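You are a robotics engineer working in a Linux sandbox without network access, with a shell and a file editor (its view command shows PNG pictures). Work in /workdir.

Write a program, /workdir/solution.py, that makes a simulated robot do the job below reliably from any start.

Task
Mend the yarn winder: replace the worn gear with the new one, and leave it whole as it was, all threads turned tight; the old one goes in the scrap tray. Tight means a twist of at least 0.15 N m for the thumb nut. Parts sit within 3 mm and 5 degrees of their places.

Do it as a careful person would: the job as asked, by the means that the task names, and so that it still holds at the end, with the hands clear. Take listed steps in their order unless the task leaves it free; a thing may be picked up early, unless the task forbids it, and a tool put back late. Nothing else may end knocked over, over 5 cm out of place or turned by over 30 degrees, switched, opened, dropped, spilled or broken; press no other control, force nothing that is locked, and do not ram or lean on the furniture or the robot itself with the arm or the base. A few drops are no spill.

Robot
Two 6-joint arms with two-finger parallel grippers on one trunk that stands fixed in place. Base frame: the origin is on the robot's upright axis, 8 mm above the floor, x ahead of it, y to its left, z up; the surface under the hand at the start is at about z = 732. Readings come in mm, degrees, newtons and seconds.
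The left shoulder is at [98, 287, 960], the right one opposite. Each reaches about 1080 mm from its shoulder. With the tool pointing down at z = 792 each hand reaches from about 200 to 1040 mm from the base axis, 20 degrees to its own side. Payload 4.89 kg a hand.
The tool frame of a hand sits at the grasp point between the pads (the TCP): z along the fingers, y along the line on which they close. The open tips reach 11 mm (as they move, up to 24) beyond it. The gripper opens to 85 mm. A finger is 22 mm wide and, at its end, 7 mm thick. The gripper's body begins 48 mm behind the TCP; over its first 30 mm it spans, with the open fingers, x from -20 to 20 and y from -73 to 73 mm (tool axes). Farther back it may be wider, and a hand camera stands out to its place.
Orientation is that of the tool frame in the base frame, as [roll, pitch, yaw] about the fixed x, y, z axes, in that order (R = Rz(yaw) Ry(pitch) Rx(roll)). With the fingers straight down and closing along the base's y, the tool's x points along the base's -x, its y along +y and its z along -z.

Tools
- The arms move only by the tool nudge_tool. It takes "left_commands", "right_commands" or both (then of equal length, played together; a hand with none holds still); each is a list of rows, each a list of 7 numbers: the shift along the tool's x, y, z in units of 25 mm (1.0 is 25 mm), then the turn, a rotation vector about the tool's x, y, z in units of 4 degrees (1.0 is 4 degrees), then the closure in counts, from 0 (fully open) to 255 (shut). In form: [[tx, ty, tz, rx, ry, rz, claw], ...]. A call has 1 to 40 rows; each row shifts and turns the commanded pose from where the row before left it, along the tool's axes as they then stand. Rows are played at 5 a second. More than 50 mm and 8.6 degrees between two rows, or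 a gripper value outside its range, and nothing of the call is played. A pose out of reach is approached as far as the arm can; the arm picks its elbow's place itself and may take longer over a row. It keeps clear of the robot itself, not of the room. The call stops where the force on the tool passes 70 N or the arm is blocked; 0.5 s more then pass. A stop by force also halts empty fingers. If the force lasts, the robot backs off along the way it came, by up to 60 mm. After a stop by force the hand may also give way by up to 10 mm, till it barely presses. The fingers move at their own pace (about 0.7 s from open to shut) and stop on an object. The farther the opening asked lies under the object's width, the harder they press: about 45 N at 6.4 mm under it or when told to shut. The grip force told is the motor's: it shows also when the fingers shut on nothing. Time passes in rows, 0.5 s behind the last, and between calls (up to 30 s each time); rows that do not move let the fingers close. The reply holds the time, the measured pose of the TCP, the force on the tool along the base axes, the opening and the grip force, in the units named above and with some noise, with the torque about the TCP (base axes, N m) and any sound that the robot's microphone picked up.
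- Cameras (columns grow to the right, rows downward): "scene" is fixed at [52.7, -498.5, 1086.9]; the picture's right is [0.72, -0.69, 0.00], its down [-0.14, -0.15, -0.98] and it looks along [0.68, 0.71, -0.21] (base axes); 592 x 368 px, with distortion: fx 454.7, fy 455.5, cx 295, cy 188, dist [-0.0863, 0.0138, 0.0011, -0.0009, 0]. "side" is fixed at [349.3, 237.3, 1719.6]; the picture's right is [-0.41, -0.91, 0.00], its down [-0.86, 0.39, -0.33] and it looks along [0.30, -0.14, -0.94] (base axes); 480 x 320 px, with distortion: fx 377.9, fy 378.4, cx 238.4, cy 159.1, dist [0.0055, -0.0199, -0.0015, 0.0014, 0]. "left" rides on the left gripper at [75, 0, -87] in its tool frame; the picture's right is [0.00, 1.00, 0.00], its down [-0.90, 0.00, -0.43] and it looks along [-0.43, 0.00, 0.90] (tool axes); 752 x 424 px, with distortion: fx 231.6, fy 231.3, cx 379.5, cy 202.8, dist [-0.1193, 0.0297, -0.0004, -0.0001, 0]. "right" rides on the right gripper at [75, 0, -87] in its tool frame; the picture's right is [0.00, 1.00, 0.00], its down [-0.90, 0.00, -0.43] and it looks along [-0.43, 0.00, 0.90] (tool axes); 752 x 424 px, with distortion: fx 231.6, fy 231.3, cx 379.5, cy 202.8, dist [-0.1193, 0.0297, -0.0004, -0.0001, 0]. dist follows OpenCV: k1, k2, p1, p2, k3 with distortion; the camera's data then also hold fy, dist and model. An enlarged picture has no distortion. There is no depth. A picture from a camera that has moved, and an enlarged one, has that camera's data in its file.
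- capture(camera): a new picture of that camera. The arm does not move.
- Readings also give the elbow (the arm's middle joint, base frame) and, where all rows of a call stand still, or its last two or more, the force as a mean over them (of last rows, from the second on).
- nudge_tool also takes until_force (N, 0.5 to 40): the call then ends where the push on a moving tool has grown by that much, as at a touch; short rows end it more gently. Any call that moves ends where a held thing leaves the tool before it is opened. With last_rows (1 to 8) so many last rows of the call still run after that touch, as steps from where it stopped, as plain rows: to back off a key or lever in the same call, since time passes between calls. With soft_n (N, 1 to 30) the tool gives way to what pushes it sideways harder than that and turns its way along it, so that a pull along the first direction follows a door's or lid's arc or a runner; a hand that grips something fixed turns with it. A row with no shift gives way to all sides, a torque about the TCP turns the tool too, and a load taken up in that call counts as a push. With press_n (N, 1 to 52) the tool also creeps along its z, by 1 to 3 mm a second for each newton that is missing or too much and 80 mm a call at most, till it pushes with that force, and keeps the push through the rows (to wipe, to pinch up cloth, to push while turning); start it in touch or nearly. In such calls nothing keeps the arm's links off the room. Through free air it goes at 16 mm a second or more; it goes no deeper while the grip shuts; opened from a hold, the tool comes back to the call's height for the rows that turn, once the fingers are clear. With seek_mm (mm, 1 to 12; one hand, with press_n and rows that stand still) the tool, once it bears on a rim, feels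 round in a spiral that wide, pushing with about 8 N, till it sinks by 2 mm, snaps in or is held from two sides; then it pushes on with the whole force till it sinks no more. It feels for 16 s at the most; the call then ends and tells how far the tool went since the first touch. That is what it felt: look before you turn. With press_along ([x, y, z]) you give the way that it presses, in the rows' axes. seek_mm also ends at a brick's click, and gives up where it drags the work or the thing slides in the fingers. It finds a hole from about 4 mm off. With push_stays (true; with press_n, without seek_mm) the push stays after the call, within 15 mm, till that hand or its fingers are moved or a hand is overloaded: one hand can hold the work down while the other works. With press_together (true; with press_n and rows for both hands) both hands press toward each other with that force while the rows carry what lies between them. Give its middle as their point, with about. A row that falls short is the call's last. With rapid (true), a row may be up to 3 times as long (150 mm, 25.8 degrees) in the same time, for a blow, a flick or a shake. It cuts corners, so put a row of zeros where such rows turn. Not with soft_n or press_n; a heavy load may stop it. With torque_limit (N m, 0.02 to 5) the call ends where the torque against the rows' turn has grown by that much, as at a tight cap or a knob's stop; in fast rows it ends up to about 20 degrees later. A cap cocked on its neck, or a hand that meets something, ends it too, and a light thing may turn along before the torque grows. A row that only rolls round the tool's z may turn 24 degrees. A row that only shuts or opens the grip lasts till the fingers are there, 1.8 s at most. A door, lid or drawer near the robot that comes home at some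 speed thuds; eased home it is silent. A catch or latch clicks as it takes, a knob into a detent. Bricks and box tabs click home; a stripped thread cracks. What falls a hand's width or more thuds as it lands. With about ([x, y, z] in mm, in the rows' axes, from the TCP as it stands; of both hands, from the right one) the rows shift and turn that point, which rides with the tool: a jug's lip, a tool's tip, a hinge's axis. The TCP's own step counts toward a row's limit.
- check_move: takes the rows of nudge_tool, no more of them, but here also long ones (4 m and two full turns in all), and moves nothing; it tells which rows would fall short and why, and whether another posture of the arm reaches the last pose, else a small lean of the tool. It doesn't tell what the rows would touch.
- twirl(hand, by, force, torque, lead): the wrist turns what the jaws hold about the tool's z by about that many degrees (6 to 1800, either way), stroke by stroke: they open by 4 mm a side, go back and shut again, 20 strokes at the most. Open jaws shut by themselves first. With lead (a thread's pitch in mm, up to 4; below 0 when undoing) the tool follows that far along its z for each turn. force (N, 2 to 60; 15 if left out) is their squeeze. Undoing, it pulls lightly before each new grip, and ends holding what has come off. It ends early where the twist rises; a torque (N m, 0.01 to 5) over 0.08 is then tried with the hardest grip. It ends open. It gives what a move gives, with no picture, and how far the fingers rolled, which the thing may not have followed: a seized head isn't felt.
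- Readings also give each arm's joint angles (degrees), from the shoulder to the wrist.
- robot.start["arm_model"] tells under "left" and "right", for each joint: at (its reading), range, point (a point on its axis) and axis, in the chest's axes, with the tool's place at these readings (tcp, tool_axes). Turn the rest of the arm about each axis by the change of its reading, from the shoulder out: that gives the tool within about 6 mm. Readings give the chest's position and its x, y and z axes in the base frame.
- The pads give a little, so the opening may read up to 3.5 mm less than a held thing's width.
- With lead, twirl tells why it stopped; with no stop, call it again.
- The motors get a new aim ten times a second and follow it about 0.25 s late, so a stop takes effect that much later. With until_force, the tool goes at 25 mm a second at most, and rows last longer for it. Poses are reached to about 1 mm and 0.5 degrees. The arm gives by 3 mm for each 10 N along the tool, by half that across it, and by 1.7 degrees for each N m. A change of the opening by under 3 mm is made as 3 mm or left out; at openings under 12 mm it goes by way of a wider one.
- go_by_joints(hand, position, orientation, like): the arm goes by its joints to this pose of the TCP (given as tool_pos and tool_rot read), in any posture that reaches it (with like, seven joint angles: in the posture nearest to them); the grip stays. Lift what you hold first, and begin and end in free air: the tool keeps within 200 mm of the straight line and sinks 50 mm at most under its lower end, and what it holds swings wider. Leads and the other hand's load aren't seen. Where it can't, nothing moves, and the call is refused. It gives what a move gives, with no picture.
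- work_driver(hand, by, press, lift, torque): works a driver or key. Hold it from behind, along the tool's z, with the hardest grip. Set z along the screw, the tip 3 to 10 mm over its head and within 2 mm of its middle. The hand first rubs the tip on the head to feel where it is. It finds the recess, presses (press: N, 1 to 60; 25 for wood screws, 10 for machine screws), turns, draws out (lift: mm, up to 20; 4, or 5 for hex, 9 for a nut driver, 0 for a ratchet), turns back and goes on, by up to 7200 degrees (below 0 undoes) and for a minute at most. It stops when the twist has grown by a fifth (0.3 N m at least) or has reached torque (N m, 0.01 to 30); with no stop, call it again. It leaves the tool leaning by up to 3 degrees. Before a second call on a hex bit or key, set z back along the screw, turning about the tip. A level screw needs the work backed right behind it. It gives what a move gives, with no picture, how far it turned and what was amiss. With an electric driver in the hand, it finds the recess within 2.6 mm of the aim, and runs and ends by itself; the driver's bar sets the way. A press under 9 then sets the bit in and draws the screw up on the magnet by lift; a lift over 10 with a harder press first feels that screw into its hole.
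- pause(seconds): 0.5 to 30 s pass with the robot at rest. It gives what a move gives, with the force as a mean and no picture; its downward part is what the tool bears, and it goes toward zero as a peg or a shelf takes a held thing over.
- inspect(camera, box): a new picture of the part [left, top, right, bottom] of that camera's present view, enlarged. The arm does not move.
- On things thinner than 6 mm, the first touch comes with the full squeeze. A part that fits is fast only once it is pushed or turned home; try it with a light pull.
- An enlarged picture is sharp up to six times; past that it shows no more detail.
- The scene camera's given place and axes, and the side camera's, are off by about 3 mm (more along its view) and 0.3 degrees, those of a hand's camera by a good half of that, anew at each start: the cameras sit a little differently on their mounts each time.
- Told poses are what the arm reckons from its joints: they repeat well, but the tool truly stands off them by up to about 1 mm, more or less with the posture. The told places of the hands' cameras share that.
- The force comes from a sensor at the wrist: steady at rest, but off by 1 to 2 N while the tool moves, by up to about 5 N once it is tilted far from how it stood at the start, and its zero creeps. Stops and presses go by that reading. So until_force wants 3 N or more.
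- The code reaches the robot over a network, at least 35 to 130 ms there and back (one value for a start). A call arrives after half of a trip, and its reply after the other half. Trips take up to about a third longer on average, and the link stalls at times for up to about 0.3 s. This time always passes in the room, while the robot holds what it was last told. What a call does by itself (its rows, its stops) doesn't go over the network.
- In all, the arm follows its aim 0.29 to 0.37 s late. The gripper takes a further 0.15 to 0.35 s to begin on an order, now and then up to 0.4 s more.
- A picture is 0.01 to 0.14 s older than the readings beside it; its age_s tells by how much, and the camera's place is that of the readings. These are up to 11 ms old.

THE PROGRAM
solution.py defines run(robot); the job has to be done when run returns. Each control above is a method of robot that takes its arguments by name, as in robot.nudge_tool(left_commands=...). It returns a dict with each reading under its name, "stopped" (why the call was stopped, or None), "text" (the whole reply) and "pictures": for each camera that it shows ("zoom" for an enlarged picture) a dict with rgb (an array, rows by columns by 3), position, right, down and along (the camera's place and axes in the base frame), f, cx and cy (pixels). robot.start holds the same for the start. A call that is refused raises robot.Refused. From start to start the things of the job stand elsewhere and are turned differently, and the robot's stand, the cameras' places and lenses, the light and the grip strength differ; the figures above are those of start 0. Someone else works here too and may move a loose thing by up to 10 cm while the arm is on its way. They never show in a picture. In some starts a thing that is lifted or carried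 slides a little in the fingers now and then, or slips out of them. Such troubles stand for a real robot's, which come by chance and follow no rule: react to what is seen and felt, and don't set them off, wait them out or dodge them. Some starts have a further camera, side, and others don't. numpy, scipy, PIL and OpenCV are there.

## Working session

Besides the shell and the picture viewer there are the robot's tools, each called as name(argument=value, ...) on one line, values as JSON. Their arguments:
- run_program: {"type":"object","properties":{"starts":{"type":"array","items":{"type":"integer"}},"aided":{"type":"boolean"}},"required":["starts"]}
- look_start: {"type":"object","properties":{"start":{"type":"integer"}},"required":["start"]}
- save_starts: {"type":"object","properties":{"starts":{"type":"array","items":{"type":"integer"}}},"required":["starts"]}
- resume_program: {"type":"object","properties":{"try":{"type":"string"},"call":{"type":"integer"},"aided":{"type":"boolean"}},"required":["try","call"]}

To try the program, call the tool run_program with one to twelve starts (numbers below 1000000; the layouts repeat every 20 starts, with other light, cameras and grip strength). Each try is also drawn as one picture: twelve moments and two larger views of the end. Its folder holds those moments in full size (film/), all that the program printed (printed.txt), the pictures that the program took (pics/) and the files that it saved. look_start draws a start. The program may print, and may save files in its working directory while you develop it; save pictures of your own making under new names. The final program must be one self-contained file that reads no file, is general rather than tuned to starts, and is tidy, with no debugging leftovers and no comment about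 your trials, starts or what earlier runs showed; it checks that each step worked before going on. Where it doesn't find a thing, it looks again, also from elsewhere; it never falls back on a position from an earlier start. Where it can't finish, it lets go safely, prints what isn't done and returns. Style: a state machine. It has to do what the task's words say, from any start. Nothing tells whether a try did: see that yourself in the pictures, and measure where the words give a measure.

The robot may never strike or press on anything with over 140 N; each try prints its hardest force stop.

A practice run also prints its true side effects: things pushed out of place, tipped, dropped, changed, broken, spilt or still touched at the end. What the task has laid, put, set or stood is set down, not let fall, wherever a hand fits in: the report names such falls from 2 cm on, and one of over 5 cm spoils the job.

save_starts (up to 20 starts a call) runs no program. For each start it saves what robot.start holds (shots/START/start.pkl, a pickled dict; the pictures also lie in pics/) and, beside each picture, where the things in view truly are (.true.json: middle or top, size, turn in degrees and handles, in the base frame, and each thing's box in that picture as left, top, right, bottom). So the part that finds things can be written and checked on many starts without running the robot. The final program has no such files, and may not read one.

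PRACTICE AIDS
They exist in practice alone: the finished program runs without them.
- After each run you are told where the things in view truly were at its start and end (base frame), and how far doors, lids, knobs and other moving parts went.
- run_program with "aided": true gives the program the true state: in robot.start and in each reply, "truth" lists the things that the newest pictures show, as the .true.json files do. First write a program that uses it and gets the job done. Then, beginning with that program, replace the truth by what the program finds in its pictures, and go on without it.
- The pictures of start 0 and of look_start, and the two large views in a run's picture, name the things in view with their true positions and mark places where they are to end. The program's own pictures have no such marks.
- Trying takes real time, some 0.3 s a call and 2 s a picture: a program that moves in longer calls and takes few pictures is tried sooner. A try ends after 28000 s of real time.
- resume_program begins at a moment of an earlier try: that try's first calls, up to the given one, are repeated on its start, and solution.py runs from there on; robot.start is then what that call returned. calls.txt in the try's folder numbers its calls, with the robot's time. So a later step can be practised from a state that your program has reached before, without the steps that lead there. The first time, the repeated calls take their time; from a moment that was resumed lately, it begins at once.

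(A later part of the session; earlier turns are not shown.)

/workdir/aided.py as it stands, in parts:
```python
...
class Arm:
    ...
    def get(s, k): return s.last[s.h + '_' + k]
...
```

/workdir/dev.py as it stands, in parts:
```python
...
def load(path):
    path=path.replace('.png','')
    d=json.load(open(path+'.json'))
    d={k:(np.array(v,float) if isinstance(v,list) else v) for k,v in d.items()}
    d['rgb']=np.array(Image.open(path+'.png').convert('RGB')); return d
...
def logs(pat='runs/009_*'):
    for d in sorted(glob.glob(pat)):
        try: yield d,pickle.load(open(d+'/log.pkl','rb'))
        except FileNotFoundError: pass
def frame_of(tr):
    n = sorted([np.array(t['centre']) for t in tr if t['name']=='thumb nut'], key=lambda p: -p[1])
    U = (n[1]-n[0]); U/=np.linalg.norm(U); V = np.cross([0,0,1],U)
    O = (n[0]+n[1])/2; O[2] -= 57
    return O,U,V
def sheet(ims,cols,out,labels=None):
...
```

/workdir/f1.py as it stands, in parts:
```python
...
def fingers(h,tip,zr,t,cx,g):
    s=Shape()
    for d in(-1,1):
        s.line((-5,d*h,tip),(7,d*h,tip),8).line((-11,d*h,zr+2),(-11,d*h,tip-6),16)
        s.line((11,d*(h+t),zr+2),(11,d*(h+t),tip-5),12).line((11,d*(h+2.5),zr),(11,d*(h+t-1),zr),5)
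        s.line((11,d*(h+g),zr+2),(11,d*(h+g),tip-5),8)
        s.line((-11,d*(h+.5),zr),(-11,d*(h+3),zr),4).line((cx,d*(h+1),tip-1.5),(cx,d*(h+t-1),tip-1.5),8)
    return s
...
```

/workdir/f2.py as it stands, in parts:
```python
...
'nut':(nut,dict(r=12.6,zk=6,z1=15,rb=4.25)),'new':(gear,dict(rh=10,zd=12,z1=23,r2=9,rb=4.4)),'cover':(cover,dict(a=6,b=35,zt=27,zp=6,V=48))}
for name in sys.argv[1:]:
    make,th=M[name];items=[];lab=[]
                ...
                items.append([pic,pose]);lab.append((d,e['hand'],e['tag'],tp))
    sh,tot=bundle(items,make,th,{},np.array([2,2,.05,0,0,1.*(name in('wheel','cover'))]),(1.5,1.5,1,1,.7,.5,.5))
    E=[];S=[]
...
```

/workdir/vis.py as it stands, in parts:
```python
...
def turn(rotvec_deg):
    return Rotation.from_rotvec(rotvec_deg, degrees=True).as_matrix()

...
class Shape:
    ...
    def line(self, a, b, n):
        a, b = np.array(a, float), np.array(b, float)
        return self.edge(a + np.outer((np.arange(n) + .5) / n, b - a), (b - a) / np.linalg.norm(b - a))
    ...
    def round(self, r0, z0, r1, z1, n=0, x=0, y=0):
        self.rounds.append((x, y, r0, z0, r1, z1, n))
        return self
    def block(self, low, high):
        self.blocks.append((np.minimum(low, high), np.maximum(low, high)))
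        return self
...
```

View /workdir/pics/a.png

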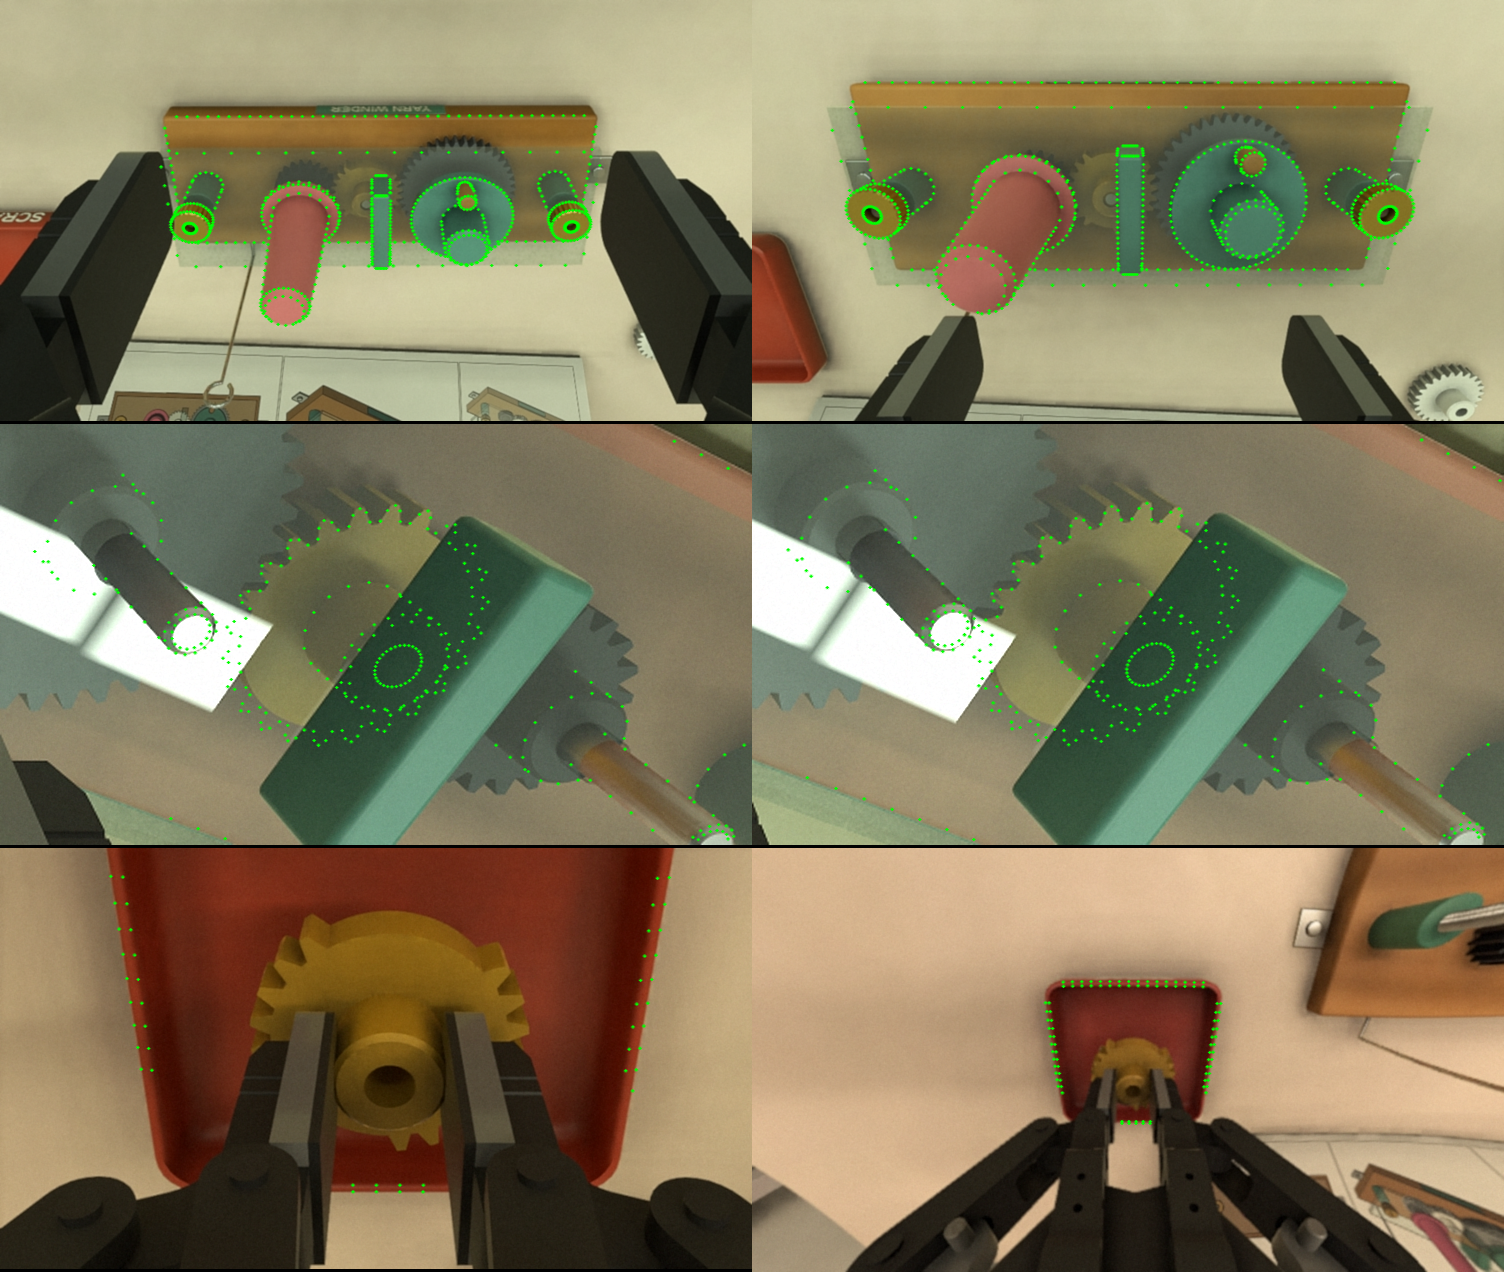

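View /workdir/pics/b.png

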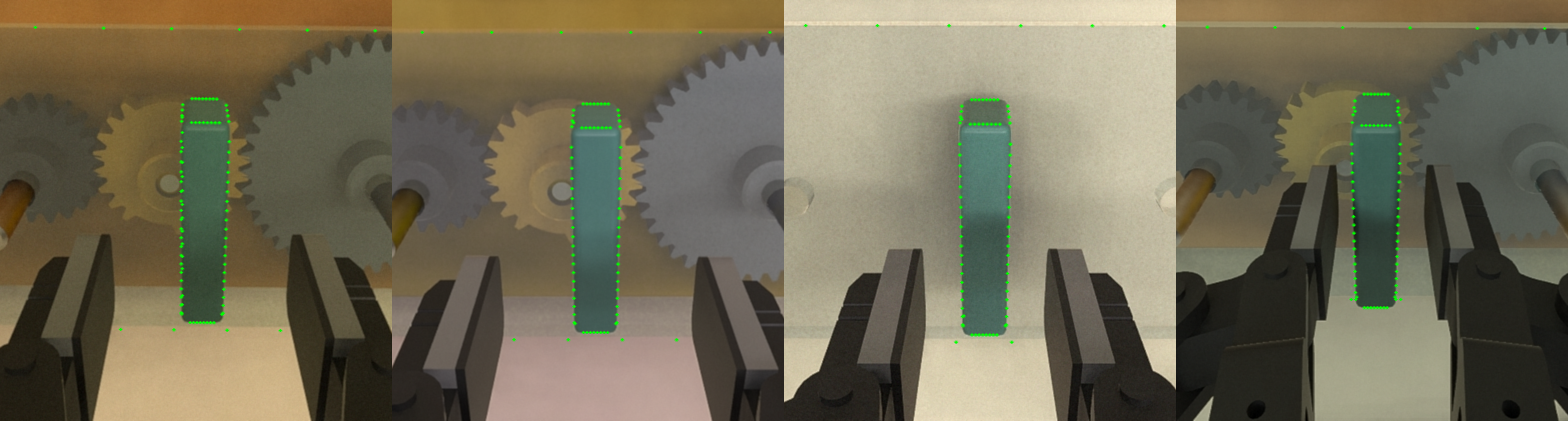

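```bash
cd /workdir && cat > f5.py <<'E'
import sys; sys.argv=['']; src=open('f2.py').read(); exec(src)
def cover2(a,b,zt,zn,bb,Uu,z0):
    s=Shape().block((-a,-b,6),(a,b,zt))
    for d in(-1,1):
        s.line((d*a,-27,zt),(d*a,27,zt),20).line((-4,d*bb,6),(4,d*bb,6),8).line((d*6,-28,6),(d*6,28,6),12)
        for c in(-1,1): s.line((d*a,c*29,7),(d*a,c*29,zt-2),4)
        s.line((-140,d*48,6),(140,d*48,6),24).line((d*Uu,-45,6),(d*Uu,45,6),6)
    return s.line((-4,b,zt),(4,b,zt),8).line((-4,-30,zn),(4,-30,zn),8).line((-140,-48,z0),(140,-48,z0),24)
M={'cover':(cover2,dict(a=5.85,b=29.6,zt=27,zn=26.5,bb=29.4,Uu=143,z0=0))}
sys.argv=['','cover']
exec(src[src.index('for name in sys.argv'):].replace("(1.5,1.5,1,1,.7,.5,.5)","(1.5,1.5,1,1,1,.7,.7,.5,.5,.5)"))
E
python3 f5.py | grep -v runs/; grep -c seek runs/009_*/printed.txt; grep -h "SLID" -B2 runs/009_*/printed.txt; python3 - <<'E'
import pickle,numpy as np
for s in range(20):
    st=pickle.load(open(f'/workdir/shots/{s}/start.pkl','rb'))
    print(s,st['left_tool_pos'],np.round(st['left_tool_rot']),st['right_tool_pos'],np.round(st['right_tool_rot']),st['left_joint angles'][-1],st['right_joint angles'][-1])
print(st['arm_model']['left']); print(st['text'])
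E
grep -h '      |' runs/009_*/printed.txt | sed 's/[-0-9.]\+/N/g' | cut -c1-330 | sort | uniq -c | sort -rn | head -30
```

```text
{'a': 5.8, 'b': 29.42, 'zt': 26.98, 'zn': 26.98, 'bb': 29.37, 'Uu': 142.61, 'z0': -0.04} score [0.83 0.87 0.93]
cover 34 mean [ 0.12 -0.06  0.04] sd [0.74 0.49 0.36] score [0.86 0.87 0.94]
runs/009_start1/printed.txt:2
runs/009_start10/printed.txt:0
runs/009_start13/printed.txt:0
runs/009_start17/printed.txt:1
runs/009_start2/printed.txt:1
runs/009_start3/printed.txt:1
runs/009_start4/printed.txt:0
runs/009_start9/printed.txt:1
   carried l t 544.0 pos [503.0, 114.8, 784.2] rot [179.9, 0.3, 176.1] F [0.2, 0.2, -0.4] w 25.2 ff 43.4
    held ([503.0, 116.0, 761.0], 162.0, 1) [ 0.   1.2 -4.2]
    SLID
--
   carried r t 572.4 pos [359.3, -25.5, 795.5] rot [180.0, -0.9, 176.2] F [1.5, -3.1, 14.6] w 11.9 ff 44.2
    held ([361.0, -25.0, 775.0], -94.0, 20) [ 1.7  0.5 -1.5]
    SLID
--
   carried r t 572.7 pos [707.6, -171.5, 858.9] rot [179.7, -0.2, 170.5] F [-1.3, 0.8, -0.3] w 12.0 ff 39.9
    held ([707.0, -171.0, 840.0], -99.0, 3) [-0.6  0.5  0.1]
    SLID
--
   carried r t 293.7 pos [509.4, -440.9, 771.4] rot [179.8, -0.2, 167.2] F [-0.5, -0.1, -0.8] w 26.0 ff 41.7
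    held ([509.0, -441.0, 747.0], 45.0, 0) [-0.4 -0.1 -5.4]
    SLID
--
   carried r t 717.5 pos [614.0, 16.5, 772.7] rot [-179.9, -0.1, 167.2] F [-0.5, -0.5, -0.4] w 25.3 ff 41.8
    held ([614.0, 16.0, 746.0], 32.0, 1) [ 0.  -0.5 -7.7]
    SLID
--
   carried l t 488.8 pos [518.1, 192.4, 774.3] rot [179.7, -0.2, -172.4] F [0.5, 0.3, -0.5] w 25.7 ff 47.7
    held ([519.0, 193.0, 752.0], -3.0, 1) [ 0.9  0.6 -3.3]
    SLID
--
   carried r t 258.3 pos [563.2, -73.7, 782.6] rot [-180.0, -0.2, -179.1] F [-0.4, -0.1, 0.1] w 25.1 ff 50.6
    held ([563.0, -74.0, 761.0], 74.0, 1) [-0.2 -0.3 -2.6]
    SLID
--
   carried l t 500.3 pos [556.9, 235.4, 781.8] rot [-179.9, -0.2, -178.7] F [0.3, 0.2, -0.2] w 25.7 ff 50.6
    held ([558.0, 235.0, 759.0], 11.0, 0) [ 1.1 -0.4 -3.8]
    SLID
--
   carried l t 523.1 pos [427.3, 82.8, 792.2] rot [-180.0, -0.3, -178.8] F [3.5, 0.1, 10.2] w 11.9 ff 51.0
    held ([430.0, 82.0, 771.0], -89.0, 18) [ 2.7 -0.8 -2.2]
    SLID
--
   carried r t 257.0 pos [642.6, -71.6, 771.1] rot [179.8, 0.1, 168.6] F [-0.2, -0.1, -0.2] w 26.0 ff 43.8
    held ([643.0, -72.0, 748.0], 79.0, 1) [ 0.4 -0.4 -4.1]
    SLID
0 [482.8, 401.5, 1125.1] [-180.    0.  180.] [543.7, -136.2, 1136.5] [-180.    0. -180.] -16.2 16.6
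1 [528.9, 185.8, 1100.2] [180.   0. 180.] [620.2, -342.3, 1129.4] [180.   0. 180.] 11.7 -5.7
2 [687.7, 382.9, 1050.3] [180.  -0. 180.] [550.0, -106.6, 1123.1] [ 180.    0. -180.] -9.2 19.3
3 [484.7, 366.3, 1135.9] [180.  -0. 180.] [631.0, -206.0, 1090.5] [ 180.    0. -180.] -11.0 7.8
4 [501.0, 251.2, 1086.0] [-180.    0.  180.] [537.4, -159.1, 1092.1] [-180.    0.  180.] 4.3 14.4
5 [547.2, 308.9, 1158.0] [-180.    0.  180.] [534.4, -170.3, 1131.9] [-180.    0.  180.] -2.8 13.4
6 [647.0, 279.8, 1063.4] [-180.    0.  180.] [535.0, -167.9, 1148.7] [ 180.    0. -180.] 0.6 13.6
7 [501.6, 250.1, 1046.7] [ 180.    0. -180.] [623.9, -163.9, 1053.8] [ 180.    0. -180.] 4.6 12.0
8 [612.0, 258.6, 1117.6] [-180.    0.  180.] [636.7, -143.0, 1048.2] [ 180.    0. -180.] 2.8 13.6
9 [567.6, 236.6, 1087.0] [-180.    0.  180.] [601.6, -217.0, 1042.6] [-180.    0. -180.] 5.5 7.1
10 [619.1, 200.1, 1054.0] [180.   0. 180.] [620.8, -436.7, 1107.6] [180.   0. 180.] 8.5 -15.5
11 [523.1, 367.3, 1063.9] [-180.    0.  180.] [630.2, -90.4, 1033.8] [180.   0. 180.] -10.2 18.3
12 [625.0, 346.4, 1080.6] [-180.    0. -180.] [600.0, -131.5, 1100.3] [180.   0. 180.] -6.2 15.5
13 [549.4, 110.9, 1102.4] [180.   0. 180.] [592.0, -422.2, 1064.6] [ 180.    0. -180.] 18.9 -14.8
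14 [640.9, 336.1, 1073.3] [ 180.    0. -180.] [538.8, -154.5, 1082.1] [-180.    0.  180.] -5.0 14.8
15 [537.3, 332.6, 1122.0] [180.   0. 180.] [536.2, -165.6, 1080.3] [180.   0. 180.] -5.7 13.7
16 [547.7, 120.3, 1131.7] [-180.    0.  180.] [484.3, -282.1, 1100.2] [180.   0. 180.] 18.1 0.5
17 [558.3, 49.9, 1047.3] [-180.    0. -180.] [624.8, -397.0, 1041.9] [-180.    0. -180.] 24.1 -11.4
18 [586.6, 360.8, 1121.6] [-180.    0.  180.] [539.8, -152.8, 1136.4] [-180.    0.  180.] -8.3 15.1
19 [661.8, 316.0, 1062.4] [ 180.    0. -180.] [684.2, -257.3, 1050.1] [-180.    0. -180.] -2.8 2.6
{'at': [-2.87, 14.91, 0.01, 84.86, 99.86, 90.01, -2.81], 'range': [[-170.0, 170.0], [-95.0, 112.0], [0.0, 0.0], [2.0, 164.0], [-66.0, 273.0], [-170.0, 170.0], [-175.0, 175.0]], 'point': [[60.0, 420.0, 0.0], [66.9, 282.2, 0.0], [66.9, 282.2, 0.0], [169.6, 418.5, 410.7], [555.4, 437.8, 344.2], [561.7, 311.0, 344.2], [661.8, 316.0, 244.3]], 'axis': [[0.0, 0.0, -1.0], [-0.05, 0.9987, 0.0], [0.0, 0.0, 0.0], [-0.05, 0.9987, 0.0], [0.05, -0.9987, 0.0], [0.9987, 0.05, 0.0016], [-0.0016, -0.0003, 1.0]], 'slides': [False, False, False, False, False, False, False], 'tcp': [662.0, 316.0, 102.3], 'tool_axes': [[-1.0, -0.0009, -0.0016], [-0.0009, 1.0, 0.0003], [0.0016, 0.0003, -1.0]]}
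clock: 0.0
left_tool_pos: [661.8, 316.0, 1062.4]
left_tool_rot: [180.0, 0.1, -179.9]
left_force: [0.0, -0.1, -0.2]
left_torque: [0.01, 0.0, 0.01]
left_gripper_width: 85.3
left_finger_force: 0.1
left_joint angles: [-2.9, 14.9, 0.0, 84.9, 99.9, 90.0, -2.8]
left_elbow: [168.9, 419.0, 1370.9]
right_tool_pos: [684.2, -257.3, 1050.1]
right_tool_rot: [-180.0, 0.0, -180.0]
right_force: [0.0, 0.1, 0.1]
right_torque: [-0.01, -0.01, 0.0]
right_gripper_width: 85.3
right_finger_force: 0.1
right_joint angles: [2.6, 19.9, 0.0, 80.0, 99.9, 90.0, 2.6]
right_elbow: [204.1, -406.0, 1359.9]
chest position: [-0.1, 0.1, 960.0]
chest axes: [[1.0, 0.0003, 0.0], [-0.0003, 1.0, 0.0], [0.0, 0.0, 1.0]]
    273       | N [N, N, N] N right hand out of reach, approached as far as the arm can: row N (row N: joint N at its end (N is at the shoulder); short by N mm and N degrees)
    113       | N [N, N, N] N stops so far: N, the hardest at N N
     55       | N [N, N, N] N fingers rolled: N | strokes: N
     34       | N [N, N, N] N left hand out of reach, approached as far as the arm can: row N (row N: the arm would meet the other arm; short by N mm and N degrees)
     16       | N [N, N, N] N heard: pop
     15       | N [N, N, N] N fingers rolled: N | strokes: N | stopped: it has come off its thread and is still held
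     10       | N [N, N, N] N fingers rolled: N | strokes: N | stopped: the twist at the wrist rose to the torque asked for
      7       | N [N, N, N] N heard: snap
      4       | N [N, N, N] N stops so far: N, the hardest at N N | fingers rolled: N | strokes: N
      3       | N [N, N, N] N the left tool went since the first touch: [N, N, N] | stopped in row N (left hand): it sank and bears again, or is held from two sides; the commanded pose is now the measured one
      2       | N [N, N, N] N stops so far: N, the hardest at N N | fingers rolled: N | strokes: N | stopped: the twist at the wrist rose to the torque asked for
      1       | N [N, N, N] N the right tool went since the first touch: [N, N, N] | stopped in row N (right hand): it sank and bears again, or is held from two sides; the commanded pose is now the measured one
      1       | N [N, N, N] N the right tool went since the first touch: [N, N, N]
      1       | N [N, N, N] N the left tool went since the first touch: [N, N, N] | stops so far: N, the hardest at N N
      1       | N [N, N, N] N stops so far: N, the hardest at N N | stopped in row N (left hand): the force on the tool passed its limit at N N (the readings are from after the stop); the commanded pose is now the measured one
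      1       | N [N, N, N] N stops so far: N, the hardest at N N | stopped in row N (left hand): the force on the tool passed its limit at N N (the readings are from after the stop) (hand on the other arm); the commanded pose is now the measured one
      1       | N [N, N, N] N left hand out of reach, approached as far as the arm can: row N (row N: the arm would meet the other arm; short by N mm and N degrees) | stops so far: N, the hardest at N N
      1       | N [N, N, N] N heard: thud, thud | stops so far: N, the hardest at N N
      1       | N [N, N, N] N heard: thud, thud
      1       | N [N, N, N] N heard: snap | stops so far: N, the hardest at N N
      1       | N [N, N, N] N fingers rolled: N | strokes: N | stopped: the grip shut on nothing
      1       | N [N, N, N] N fingers rolled: N | strokes: N | stopped: it turns too hard, or the strokes slip, at about N N m
```

```bash
cd /workdir && cat > p1_vision.py <<'E'
"""Mend the yarn winder: swap its worn gear for the new one and put it together again.

Things are found by fitting their outlines to the hand cameras' pictures. Places are kept in
the winder's frame: x along it towards the cone, y away from the robot, z up from the table.
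Lengths are in mm, angles in degrees. The state machine is the class Job at the end.
"""
from dataclasses import dataclass
from enum import Enum, auto
from functools import cached_property

import cv2
import numpy as np
from scipy.spatial.transform import Rotation

UP = np.array([0.0, 0.0, 1.0])


# ---------------------------------------------------------------- geometry

def rotation(rotvec):
    return Rotation.from_rotvec(rotvec, degrees=True).as_matrix()


def rotvec(matrix):
    return Rotation.from_matrix(matrix).as_rotvec(degrees=True)


def wrapped(angle, period=360):
    return (angle + period / 2) % period - period / 2


def polar(radius, angle, z):
    return np.array([radius * np.cos(np.radians(angle)), radius * np.sin(np.radians(angle)), z])


def apart(a, b):
    """The distance between two points as seen from above."""
    return float(np.hypot(a[0] - b[0], a[1] - b[1]))


class Pose:
    """A place and a turn. Calling it takes points from its own axes to the outer ones."""

    def __init__(self, p=(0, 0, 0), R=np.eye(3)):
        self.p, self.R = np.array(p, float), np.array(R, float)

    def __call__(self, points):
        return np.asarray(points, float) @ self.R.T + self.p

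    def __matmul__(self, other):
        return Pose(self(other.p), self.R @ other.R)

    def raised(self, by):
        return Pose(self.p + by * UP, self.R)

    def at_height(self, z):
        return self.raised(z - self.z)

    @property
    def inv(self):
        return Pose(-self.R.T @ self.p, self.R.T)

    @property
    def z(self):
        return self.p[2]

    @property
    def yaw(self):
        return np.degrees(np.arctan2(self.R[1, 0], self.R[0, 0]))

    @property
    def tilt(self):
        return np.degrees(np.arccos(np.clip(self.R[2, 2], -1, 1)))


def upright(p, yaw=0.0):
    return Pose(p, rotation(yaw * UP))


# ---------------------------------------------------------------- shapes

class Shape:
    """A thing's sharp edges, and the simple solids that make up its body."""

    SIGHT = np.r_[1:10, 10:40:2, 40:200:5].astype(float)

    def __init__(self):
        self.points, self.tangents = np.zeros((0, 3)), np.zeros((0, 3))
        self.rounds, self.blocks = [], []

    def edge(self, points, tangents):
        self.points = np.vstack([self.points, points])
        self.tangents = np.vstack([self.tangents, np.broadcast_to(tangents, points.shape)])
        return self

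    def line(self, a, b, n):
        way = np.subtract(b, a)
        return self.edge(a + np.outer((np.arange(n) + 0.5) / n, way), way / np.linalg.norm(way))

    def ring(self, radius, z, n, x=0, y=0):
        angles = 2 * np.pi * np.arange(n) / n
        c, s = np.cos(angles), np.sin(angles)
        return self.edge(np.c_[x + radius * c, y + radius * s, np.full(n, z)], np.c_[-s, c, 0 * c])

    def round(self, r0, z0, r1, z1, n=0, x=0, y=0):
        """An upright cut cone, with n points on each side of its silhouette."""
        self.rounds.append((x, y, r0, z0, r1, z1, n))
        return self

    def block(self, a, b, opaque=True):
        self.blocks.append((np.minimum(a, b), np.maximum(a, b), opaque))
        return self

    def add(self, other, at=np.zeros(3)):
        self.edge(other.points + at, other.tangents)
        for x, y, r0, z0, r1, z1, n in other.rounds:
            self.round(r0, z0 + at[2], r1, z1 + at[2], n, x + at[0], y + at[1])
        for low, high, opaque in other.blocks:
            self.block(low + at, high + at, opaque)
        return self

    def hides(self, points, eye, skin=0.3):
        way = (eye - points) / np.linalg.norm(eye - points, axis=1, keepdims=True)
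        q = points[:, None] + way[:, None] * self.SIGHT[:, None]
        inside = np.zeros(q.shape[:2], bool)
        for x, y, r0, z0, r1, z1, _ in self.rounds:
            radius = np.interp(q[..., 2], (z0 + skin, z1 - skin), (r0, r1), left=0, right=0)
            inside |= np.hypot(q[..., 0] - x, q[..., 1] - y) < radius - skin
        for low, high, opaque in self.blocks:
            if opaque:
                inside |= ((q > low + skin) & (q < high - skin)).all(2)
        return inside.any(1)

    def outline(self, eye):
        """Points and tangents of the edges and silhouettes that can be seen from eye."""
        lines = Shape().edge(self.points, self.tangents)
        for x, y, r0, z0, r1, z1, n in self.rounds:
            cosine = (r0 + (r1 - r0) * (eye[2] - z0) / (z1 - z0)) / max(apart(eye, (x, y)), 0.1)
            if n and abs(cosine) < 1:
                for side in (-1, 1):
                    a = np.degrees(np.arctan2(eye[1] - y, eye[0] - x) + side * np.arccos(cosine))
                    lines.line(polar(r0, a, z0) + (x, y, 0), polar(r1, a, z1) + (x, y, 0), n)
        free = ~self.hides(lines.points, eye)
        return lines.points[free], lines.tangents[free]

    @cached_property
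    def faces(self):
        """Points spread over the bottoms of the solids, and the same over their tops."""
        bottoms, tops = [], []
        boxes = [(low, high, np.inf) for low, high, _ in self.blocks]
        for x, y, r0, z0, r1, z1, _ in self.rounds:
            r = max(r0, r1)
            boxes.append((np.array([x - r, y - r, z0]), np.array([x + r, y + r, z1]), r + 1))
        for low, high, radius in boxes:
            axes = [np.linspace(a, b, int((b - a) / 6) + 3) for a, b in zip(low[:2], high[:2])]
            xy = np.stack(np.meshgrid(*axes), -1).reshape(-1, 2)
            xy = xy[np.linalg.norm(xy - xy.mean(0), axis=1) <= radius]
            bottoms.append(np.c_[xy, np.full(len(xy), low[2])])
            tops.append(np.c_[xy, np.full(len(xy), high[2])])
        return np.vstack(bottoms), np.vstack(tops)


def cone_shape():
    s = Shape().round(26, 0, 26, 3).ring(26, 0, 24).ring(26, 3, 48)
    s.round(19, 3, 13.7, 79.7, 14).ring(19, 3, 16).ring(13.7, 79.7, 32)
    return s.round(13.7, 79.7, 11, 83).ring(11, 83, 16)


def wheel_shape():
    s = Shape().round(34, 0, 34, 7).ring(33.9, 6.9, 64)
    s.round(14, 7, 14, 34, 6).ring(14, 9, 16).ring(14, 34, 24)
    s.round(14, 34, 12, 36).ring(12, 36, 24)
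    s.round(4.3, 8, 5.7, 16, 3, y=-27).ring(4.3, 8, 16, y=-27)
    return s.round(5.7, 16, 5.3, 24, 2, y=-27).ring(5.3, 23.8, 16, y=-27)


def nut_shape():
    s = Shape().round(8.5, 0, 8.5, 6.4)
    s.round(12.8, 6.4, 12.8, 14.9, 3).ring(12.8, 6.4, 37).ring(12.8, 14.9, 37)
    return s.round(12.8, 14.9, 11.8, 16).ring(4.3, 16, 32)


def gear_shape():
    s = Shape().round(21.5, 0, 21.5, 10).block((-24, -24, 0), (24, 24, 10), opaque=False)
    s.round(10, 10, 10, 23, 4).ring(10, 10, 16).ring(10, 23, 24)
    s.round(10, 23, 9, 24).ring(9, 24, 16).ring(4.3, 24, 32)
    for tooth in range(0, 360, 15):
        s.line(polar(25.6, tooth - 2, 10), polar(25.6, tooth + 2, 10), 1)
        for side in (-1, 1):
            s.line(polar(21.5, tooth + 6.1 * side, 10), polar(25.6, tooth + 2 * side, 10), 2)
    return s


def cover_shape():
    s = Shape().block((-143, -48, 0), (143, 48, 6), opaque=False)
    s.block((-5.8, -29.4, 6), (5.8, 29.4, 27))
    for side in (-1, 1):
        s.line((-140, 48 * side, 6), (140, 48 * side, 6), 24)
        s.line((143 * side, -45, 6), (143 * side, 45, 6), 6)
        s.line((5.8 * side, -27, 27), (5.8 * side, 27, 27), 20)
        s.line((6 * side, -28, 6), (6 * side, 28, 6), 12)
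        s.line((-4, 29.4 * side, 6), (4, 29.4 * side, 6), 10)
        s.line((-4, 29.5 * side, 27), (4, 29.5 * side, 27), 10)
        for end in (-29, 29):
            s.line((5.8 * side, end, 7), (5.8 * side, end, 25), 4)
    return s.line((-140, -48, 0), (140, -48, 0), 24)


def tray_shape():
    s = Shape().block((-55, -55, 0), (55, 55, 22), opaque=False)
    for side in (-55, 55):
        s.line((side, -45, 21), (side, 45, 21), 20).line((-45, side, 21), (45, side, 21), 20)
    return s


def frame_shape():
    """What stays of the winder: base, posts and studs, outer gears, shafts and yarn guide."""
    s = Shape().block((-150, -56, 0), (150, 55, 16))
    s.line((-143, 55.5, 16.3), (143, 55.5, 16.3), 40)
    s.line((-143, -56.7, 17.7), (143, -56.7, 17.7), 40)
    for side in (-1, 1):
        s.line((149.5 * side, -50, 16.3), (149.5 * side, 50, 16.3), 16)
        s.round(11, 18, 11, 42, 4, 125 * side).ring(11, 18, 16, 125 * side)
        s.round(4, 42, 4, 60, x=125 * side).round(4, 42, 4, 74, x=54 * side)
        s.round(10, 28, 10, 42, x=54 * side)
    s.round(42, 18, 42, 28, x=-54).round(22, 18, 22, 28, x=54).round(4, 18, 4, 41, x=10)
    return s.block((88, 64, 0), (112, 88, 140), opaque=False)


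def pads_shape():
    """The edges of the open fingers' pads, in the hand's axes."""
    s = Shape()
    for side in (-1, 1):
        inner, rubber, outer = 42.5 * side, 43.95 * side, 48.95 * side
        s.line((inner, -7, -11), (inner, 5, -11), 8).line((inner, 11, -5), (inner, 11, 24), 16)
        s.line((outer, -11, -6), (outer, -11, 24), 12).line((rubber, -11, -6), (rubber, -11, 24), 8)
        s.line((43.5 * side, -9.5, -9.5), (48 * side, -9.5, -9.5), 8)
        s.line((45 * side, -11, 26.35), (48 * side, -11, 26.35), 5)
        s.line((43 * side, 11, 26.35), (45.5 * side, 11, 26.35), 4)
    return s


def hand_shape(width):
    """The gripper at an opening. Its axes: x through the pads, y away from its camera, z up."""
    half = width / 2
    tip = 33.15 - np.sqrt(57.15 ** 2 - (half - 6.2) ** 2)
    s = Shape().block((-45, -38, 60), (45, 38, 140))
    for side in (-1, 1):
        s.block((side * (half - 1.5), -12.5, tip - 1), (side * (half + 8), 12.5, tip + 38))
        s.block((side * (half + 5), -9, tip), (side * (half + 16), 9, tip + 38))
        s.block((side * (half + 2), -14, tip + 28), (side * (half + 30), 14, tip + 60))
        s.block((side * 15, -20, tip + 50), (side * 73, 20, 60))
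    return s.block((-35, -100, 62), (35, -38, 110), opaque=False)


# ---------------------------------------------------------------- seeing

class Camera:
    """A camera's pose (its axes: right, down, along) and lens."""

    def __init__(self, data, pose):
        self.pose = pose
        self.focal = np.array([data["f"], data.get("fy", data["f"])], float)
        self.centre = np.array([data["cx"], data["cy"]], float)
        self.bend = data["dist"][:2] if "dist" in data else None
        self.size = np.array(np.shape(data["rgb"])[1::-1])

    def pixel(self, points):
        q = (points - self.pose.p) @ self.pose.R
        xy = q[..., :2] / np.maximum(q[..., 2:], 1.0)
        if self.bend is not None:
            r2 = (xy ** 2).sum(-1, keepdims=True)
            xy = xy * (1 + r2 * (self.bend[0] + r2 * self.bend[1]))
        return xy * self.focal + self.centre

    def scale(self, point):
        """Pixels to the mm at a point."""
        return self.focal[0] / max(self.pose.inv(point)[2], 1.0)


def sample(image, pixels):
    return cv2.remap(image, pixels.astype(np.float32), None, cv2.INTER_LINEAR)


class Picture(Camera):
    """A hand camera's picture, with its colour gradients and the hand that is in its way."""

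    def __init__(self, data, pose, hand, fingers):
        super().__init__(data, pose)
        self.hand, self.fingers = hand, fingers
        lab = cv2.cvtColor(np.asarray(data["rgb"], np.float32) / 255, cv2.COLOR_RGB2Lab)
        lab = cv2.GaussianBlur(lab, (0, 0), 1.0)
        self.gx, self.gy = cv2.Sobel(lab, -1, 1, 0) / 8, cv2.Sobel(lab, -1, 0, 1) / 8
        xx, yy, xy = (self.gx ** 2).sum(2), (self.gy ** 2).sum(2), (self.gx * self.gy).sum(2)
        self.grain = max(0.15, float(np.sqrt(np.quantile(xx + yy, 0.4))))
        self.tensor = np.dstack([xx - yy, 2 * xy, xx + yy]) / self.grain ** 2

    def shows(self, points):
        pixels, back = self.pixel(points), self.hand.inv
        inside = ((pixels > 3) & (pixels < self.size - 4)).all(1)
        return inside & ~self.fingers.hides(back(points), back(self.pose.p))

    def outline(self, shape, pose):
        """The part of a shape's outline that is in view, and how far that much can be trusted."""
        points, tangents = shape.outline(pose.inv(self.pose.p))
        points, tangents = pose(points), tangents @ pose.R.T
        seen = self.shows(points)
        return points[seen], tangents[seen], min(1.0, 2 * seen.sum() / max(len(seen), 40))

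    def normals(self, points, tangents):
        along = self.pixel(points + 0.1 * tangents) - self.pixel(points)
        return along[:, ::-1] * (1, -1) / (np.linalg.norm(along, axis=1, keepdims=True) + 1e-9)

    def directions(self, blur):
        """The edges' directions as doubled angles; of about unit length on any clear edge."""
        tensor = cv2.GaussianBlur(self.tensor, (0, 0), blur)
        return tensor[..., :2] / (tensor[..., 2:] + 9)

    def agreement(self, directions, shape, pose, shifts=np.zeros((1, 3))):
        """From 0 to 1, how well the edges run along the shape's outline, for each shift of it."""
        points, tangents, trust = self.outline(shape, pose)
        if not len(points):
            return np.zeros(len(shifts))
        nx, ny = self.normals(points, tangents).T
        found = sample(directions, self.pixel(points + shifts[:, None]))
        return trust * (found * np.c_[nx * nx - ny * ny, 2 * nx * ny]).sum(2).mean(1)

    def edges_near(self, points, normals, reach):
        """For each point, the way in pixels along its normal to the next edge, and a weight."""
        steps = np.linspace(-1.3 * reach, 1.3 * reach, 2 * int(np.clip(2.6 * reach, 5, 25)) + 1)
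        n = normals[:, None]
        across = self.pixel(points)[:, None] + n * steps[:, None]
        tracks = [across + k * n[..., ::-1] * (1, -1) for k in (-1.5, 0, 1.5)]
        slope = sum(sample(self.gx, t) * n[..., :1] + sample(self.gy, t) * n[..., 1:] for t in tracks)
        slope = np.linalg.norm(slope, axis=2) / (3 * self.grain)
        a, b, c = slope[:, :-2], slope[:, 1:-1], slope[:, 2:]
        merit = (b >= a) * (b > c) * b ** 2.5 / (b * b + 9) * np.exp(-(steps[1:-1] / reach) ** 2)
        best = np.arange(len(points)), merit.argmax(1)
        a, b, c = a[best], b[best], c[best]
        between = np.clip(0.5 * (c - a) / np.maximum(2 * b - a - c, 1e-6), -1, 1)
        way = steps[best[1] + 1] + (steps[1] - steps[0]) * between
        return way, (merit[best] > 0) * np.clip((b - 1.5) / 2.5, 0, 1)

    def fit(self, shape, pose, play, start=3.0):
        """Pull a shape onto the edges within start mm of its outline; gives its pose and a score.

        play tells how freely it shifts along and turns about the hand's axes.
        """
        basis = np.kron(np.eye(2), self.hand.R) * np.array(play, float)
        total = np.zeros(6)
        for reach in np.geomspace(start, 0.5, 8):
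            points, tangents, _ = self.outline(shape, pose)
            if len(points) < 10:
                return pose, 0.0
            reach = max(1.5, reach * self.scale(pose.p))
            normals, pixels = self.normals(points, tangents), self.pixel(points)
            way, weight = self.edges_near(points, normals, reach)
            slide = np.stack([10 * ((self.pixel(points + 0.1 * axis) - pixels) * normals).sum(1)
                              for axis in np.eye(3)], 1)
            effect = np.c_[slide, np.radians(np.cross(points - pose.p, slide))] @ basis / reach
            step = np.zeros(6)
            for tolerance in (1.0, 0.6, 0.4, 0.3):
                k = weight / (1 + ((way / reach - effect @ step) / tolerance) ** 2) ** 2
                step = np.linalg.solve(effect.T * k @ effect + np.eye(6),
                                       effect.T @ (k * way / reach) - total)
            total += step
            change = basis @ step
            pose = Pose(pose.p + change[:3], rotation(change[3:]) @ pose.R)
        return pose, float(self.agreement(self.directions(1.0), shape, pose)[0])

    def find(self, shape, guesses, span, play):
        """Slide the guessed poses up to span mm either way; gives the best fits, best first."""
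        step = max(1.0, 2.5 / self.scale(guesses[0].p))
        directions = self.directions(0.6 * step * self.scale(guesses[0].p))
        tiles = int(np.ceil(span / 25))
        half = span / tiles
        shifts = level_grid(np.linspace(-half, half, int(2 * half / step) + 2))
        peaks = []
        for middle in level_grid(np.linspace(half - span, span - half, tiles)):
            for guess in guesses:
                scores = self.agreement(directions, shape, Pose(guess.p + middle, guess.R), shifts)
                peaks.append((Pose(guess.p + middle + shifts[scores.argmax()], guess.R), scores.max()))
        return best_first(self.fit(shape, pose, play) for pose, _ in best_first(peaks)[:4])


def level_grid(xs, ys=None):
    return np.stack(np.meshgrid(xs, xs if ys is None else ys, 0.0), -1).reshape(-1, 3)


def best_first(scored):
    return sorted(scored, key=lambda pair: -pair[1])
E
cat > dv2.py <<'E'
import pickle,glob,json,time,sys
from dev import logs,sheet,frame_of,load
from p1_vision import *
from PIL import Image
DOWN=np.array([[0,-1,0],[-1,0,0],[0,0,-1.]])
OFF=pickle.load(open('off.pkl','rb'))
def campose(d): return Pose(d['position'],Rotation.from_matrix(np.array([d['right'],d['down'],d['along']]).T).as_matrix())
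def mk(d,e,W,off=True):
    tool=Pose(e['p'],e['R']);cam=campose(e['pic'])
    if off: cam.p+=tool.R@OFF[d,e['hand']]
    return Picture(e['pic'],W.inv@cam,W.inv@tool@Pose(R=DOWN),hand_shape(e['w']) if off else Shape())
def draw(pic,shape,pose,im=None,col=(0,255,0)):
    if im is None: im=None
    P,T,_=pic.outline(shape,pose)
    for u,v in pic.pixel(P): cv2.circle(im,(int(round(u*16)),int(round(v*16))),16,col,-1,cv2.LINE_AA,4)
    return im
NAMES={'cone':'winding cone','wheel':'hand wheel','nut1':'thumb nut','nut2':'thumb nut','cover':'gear cover','worn':'worn gear','new':'new gear'}
SH={'cone':cone_shape(),'wheel':wheel_shape(),'nut1':nut_shape(),'nut2':nut_shape(),'cover':cover_shape(),'worn':gear_shape(),'new':gear_shape()}
SEAT={'cone':(54,0,50),'wheel':(-54,0,50),'nut1':(-125,0,49),'nut2':(125,0,49),'cover':(0,0,43),'worn':(10,0,18),'new':(10,0,18)}
YAWS={'cone':[0],'wheel':range(0,360,15),'nut1':[0],'nut2':[0],'cover':range(-20,21,2),'worn':[0,4,8,11],'new':[0,4,8,11]}
WHOLE=frame_shape()
for k in('cone','wheel','nut1','nut2','cover'): WHOLE.add(SH[k],np.array(SEAT[k]))
def true_pose(e,key,W):
    c=[t for t in e['truth'] if t['name']==NAMES[key] and 'centre' in t]
    if not c: return None
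    t=min(c,key=lambda t:np.linalg.norm(np.array(t['centre'])-e['aim']))
    if t['tilt']>5 or np.linalg.norm(np.array(t['centre'])-e['aim'])>30: return None
    return W.inv@upright(np.array(t['centre'])-UP*t['size'][2]/2,t['yaw']+5.55*(key in('new','worn')))
def trueW(L):
    O,U,V=frame_of(L[2]['truth']);return upright(O,np.degrees(np.arctan2(U[1],U[0])))
E
cat > t1.py <<'E'
from dv2 import *
R={}
for d,L in logs():
    W=trueW(L);F={}
    if d.endswith(('t10','t4')): L=L[:18]
    for e in L:
        t=e['tag'].split()
        if e['tag']=='fingers':
            pic=mk(d,e,W,False);t0=time.time()
            p,s=pic.find(pads_shape(),[pic.hand.raised(z) for z in range(-9,10,2)],8,(3,3,3,0,0,0))[0]
            R.setdefault('pads',[]).append([*(DOWN@-pic.hand.inv(p.p)-OFF[d,e['hand']]),0,0,s,0,time.time()-t0])
        if e['tag']=='winder':
            pic=mk(d,e,W);t0=time.time();p,s=pic.fit(WHOLE,upright((2,-2,3),.5),(3,3,3,0,0,2),5);F[e['hand']]=W@upright(p.p,p.yaw)
            R.setdefault('winder',[]).append([*p.p,p.yaw,0,s,0,time.time()-t0])
        if len(t)==2 and t[0] in('hover','placed','down','held'):
            k=t[1];tp=true_pose(e,k,F[e['hand']])
            if tp is None: continue
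            pic=mk(d,e,F[e['hand']]);t0=time.time();yp=3*(len(YAWS[k])>1)
            ref=true_pose(e,k,W);seated=np.linalg.norm(ref.p-SEAT[k])<2
            if t[0]=='held':
                f=pic.find(SH[k],[tp.raised(z) for z in(-4,0,4)],8,(1,4,4,5,1,yp));p,s=f[0];ref=tp
            else:
                f=pic.find(SH[k],[upright(tp.p+(5,-7,0),y) for y in YAWS[k]],25,(4,4,.2,0,0,yp));p,s=f[0]
            other=max([0]+[q[1] for q in f if apart(q[0].p,p.p)>3])
            ey=wrapped(p.yaw-ref.yaw,15) if yp else 0
            R.setdefault(('held ' if t[0]=='held' else 'seat0 ' if seated and t[0]!='placed' else 'other ')+k[:3],[]).append([*(p.p-(SEAT[k] if seated else ref.p)),ey,np.degrees(p.R[1,2]),s,other,time.time()-t0])
np.set_printoptions(precision=2,suppress=True,linewidth=170)
for k in sorted(R):
    a=np.array(R[k]);print(k.ljust(10),len(a),'mean',a.mean(0)[:6],'sd',a.std(0)[:5],'min score %.2f other %.2f t %.2f'%(a[:,5].min(),a[:,6].max(),a[:,7].mean()))
E
python3 t1.py
```

```text
held con   11 mean [ 0.09  0.21 -0.13  0.    0.11  0.78] sd [0.51 0.55 0.41 0.   0.48] min score 0.69 other 0.00 t 0.08
held cov   10 mean [ 0.2  -0.96  0.96 -0.07  2.28  0.87] sd [0.6  0.68 0.78 0.26 1.21] min score 0.73 other 0.00 t 0.09
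held new   6 mean [ 0.17  0.06 -0.46  0.07  0.23  0.79] sd [0.56 0.79 0.57 0.28 0.39] min score 0.78 other 0.00 t 0.12
held nut   26 mean [ 0.1  -0.25  0.32  0.    0.55  0.71] sd [0.49 0.88 0.62 0.   0.72] min score 0.62 other 0.00 t 0.07
held whe   14 mean [-0.   -0.03 -0.44 -0.03  0.2   0.83] sd [0.4  0.66 0.71 0.33 0.28] min score 0.74 other 0.00 t 0.10
held wor   6 mean [0.21 0.4  0.15 0.04 0.11 0.61] sd [0.26 0.49 0.35 0.42 0.35] min score 0.58 other 0.00 t 0.11
other con  17 mean [-0.05  0.19  0.32  0.    0.    0.87] sd [0.37 0.47 0.4  0.   0.  ] min score 0.79 other 0.00 t 0.05
other cov  25 mean [ 0.06 -0.23  0.56 -0.14 -0.    0.83] sd [0.64 0.41 0.45 0.26 0.01] min score 0.71 other 0.00 t 0.45
other new  18 mean [-0.09 -0.58  0.53  0.06 -0.    0.85] sd [0.39 0.68 0.57 0.28 0.01] min score 0.73 other 0.00 t 0.26
other nut  51 mean [-0.22 -0.06  0.3   0.    0.    0.77] sd [0.59 0.65 0.46 0.   0.  ] min score 0.71 other 0.00 t 0.04
other whe  26 mean [-0.26 -0.26  0.5   0.05  0.    0.79] sd [0.32 0.51 0.44 0.31 0.  ] min score 0.66 other 0.00 t 0.65
other wor  6 mean [-0.45  0.2   0.06 -0.02 -0.    0.64] sd [0.39 0.99 0.3  0.21 0.01] min score 0.61 other 0.00 t 0.26
pads       16 mean [-0.   -0.    0.02  0.    0.    0.96] sd [0.01 0.   0.04 0.   0.  ] min score 0.92 other 0.00 t 0.06
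seat0 con  16 mean [-0.02  0.12  0.39  0.    0.    0.81] sd [0.23 0.58 0.61 0.   0.  ] min score 0.76 other 0.00 t 0.05
seat0 cov  12 mean [ 0.01 -0.09  0.52 -0.08 -0.    0.84] sd [0.18 0.37 0.44 0.28 0.01] min score 0.76 other 0.44 t 0.45
seat0 nut  28 mean [-0.14 -0.11  0.3   0.    0.    0.76] sd [0.26 0.4  0.42 0.   0.  ] min score 0.71 other 0.00 t 0.04
seat0 whe  16 mean [ 0.   -0.34  0.55 -0.09  0.    0.76] sd [0.2  0.39 0.49 0.27 0.  ] min score 0.68 other 0.00 t 0.64
seat0 wor  12 mean [-0.19 -0.07  0.23 -0.01 -0.    0.63] sd [0.29 0.32 0.32 0.3  0.01] min score 0.57 other 0.00 t 0.25
winder     16 mean [ 0.17  0.31 -0.34 -0.04  0.    0.8 ] sd [0.31 0.58 0.48 0.13 0.  ] min score 0.74 other 0.00 t 0.21
```

```bash
cd /workdir && cat > t2.py <<'E'
from dv2 import *
ims=[]
for d,L in logs():
    W=trueW(L)
    if d.endswith(('t10','t4')): L=L[:18]
    for e in L:
        if e['tag']=='held cover':
            tp=true_pose(e,'cover',W)
            if tp is None: continue
            pic=mk(d,e,W);p,s=pic.find(SH['cover'],[tp.raised(z) for z in(-4,0,4)],8,(1,4,4,5,1,3))[0]
            p2,s2=pic.fit(SH['cover'],tp,(1,4,4,0,0,3))
            print(d,[t['tilt'] for t in e['truth'] if t['name']=='gear cover'],rotvec(p.R).round(1),(p.p-tp.p).round(1),round(s,2),(p2.p-tp.p).round(1),round(s2,2))
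            ims.append(draw(pic,SH['cover'],p,e['pic']['rgb'].copy()))
sheet(ims[1:5],2,'pics/a.png')
E
python3 t2.py
```

```text
runs/009_start1 [1] [-3.4  0.1 -0. ] [ 0.5 -1.2  1.2] 0.85 [ 0.5  0.1 -0.3] 0.83
runs/009_start13 [1] [-2.9  0.1  0.1] [-0.5 -1.6  1.6] 0.85 [-0.6 -0.2  0. ] 0.84
runs/009_start13 [3] [-1.5  0.1 -0.3] [-0.   0.2 -0.3] 0.91 [ 0.   0.9 -1.1] 0.86
runs/009_start17 [0] [-3.3  0.1 -0.4] [ 0.5 -1.4  1.7] 0.73 [0.4 0.  0.1] 0.71
runs/009_start17 [0] [-2.8  0.2 -0. ] [-0.1 -1.2  1.3] 0.84 [-0.1 -0.2  0.1] 0.82
runs/009_start2 [0] [ 1.  -0.2 -0. ] [ 0.1 -1.1 -0.4] 0.88 [ 0.1  0.5 -1.7] 0.65
runs/009_start2 [1] [-2.  -0.   0.3] [-0.4 -2.1  0.9] 0.91 [-0.4 -1.4  0. ] 0.87
runs/009_start3 [1] [-2.3  0.1  0. ] [-0.4 -0.4  0.4] 0.85 [-0.4  0.5 -0.6] 0.84
runs/009_start9 [0] [-3.   0.3  0.2] [ 0.9 -0.6  1.9] 0.92 [0.9 0.5 0.5] 0.9
runs/009_start9 [0] [-2.6 -0.  -0.3] [ 1.4 -0.1  1.4] 0.93 [1.4 0.9 0.3] 0.88
```

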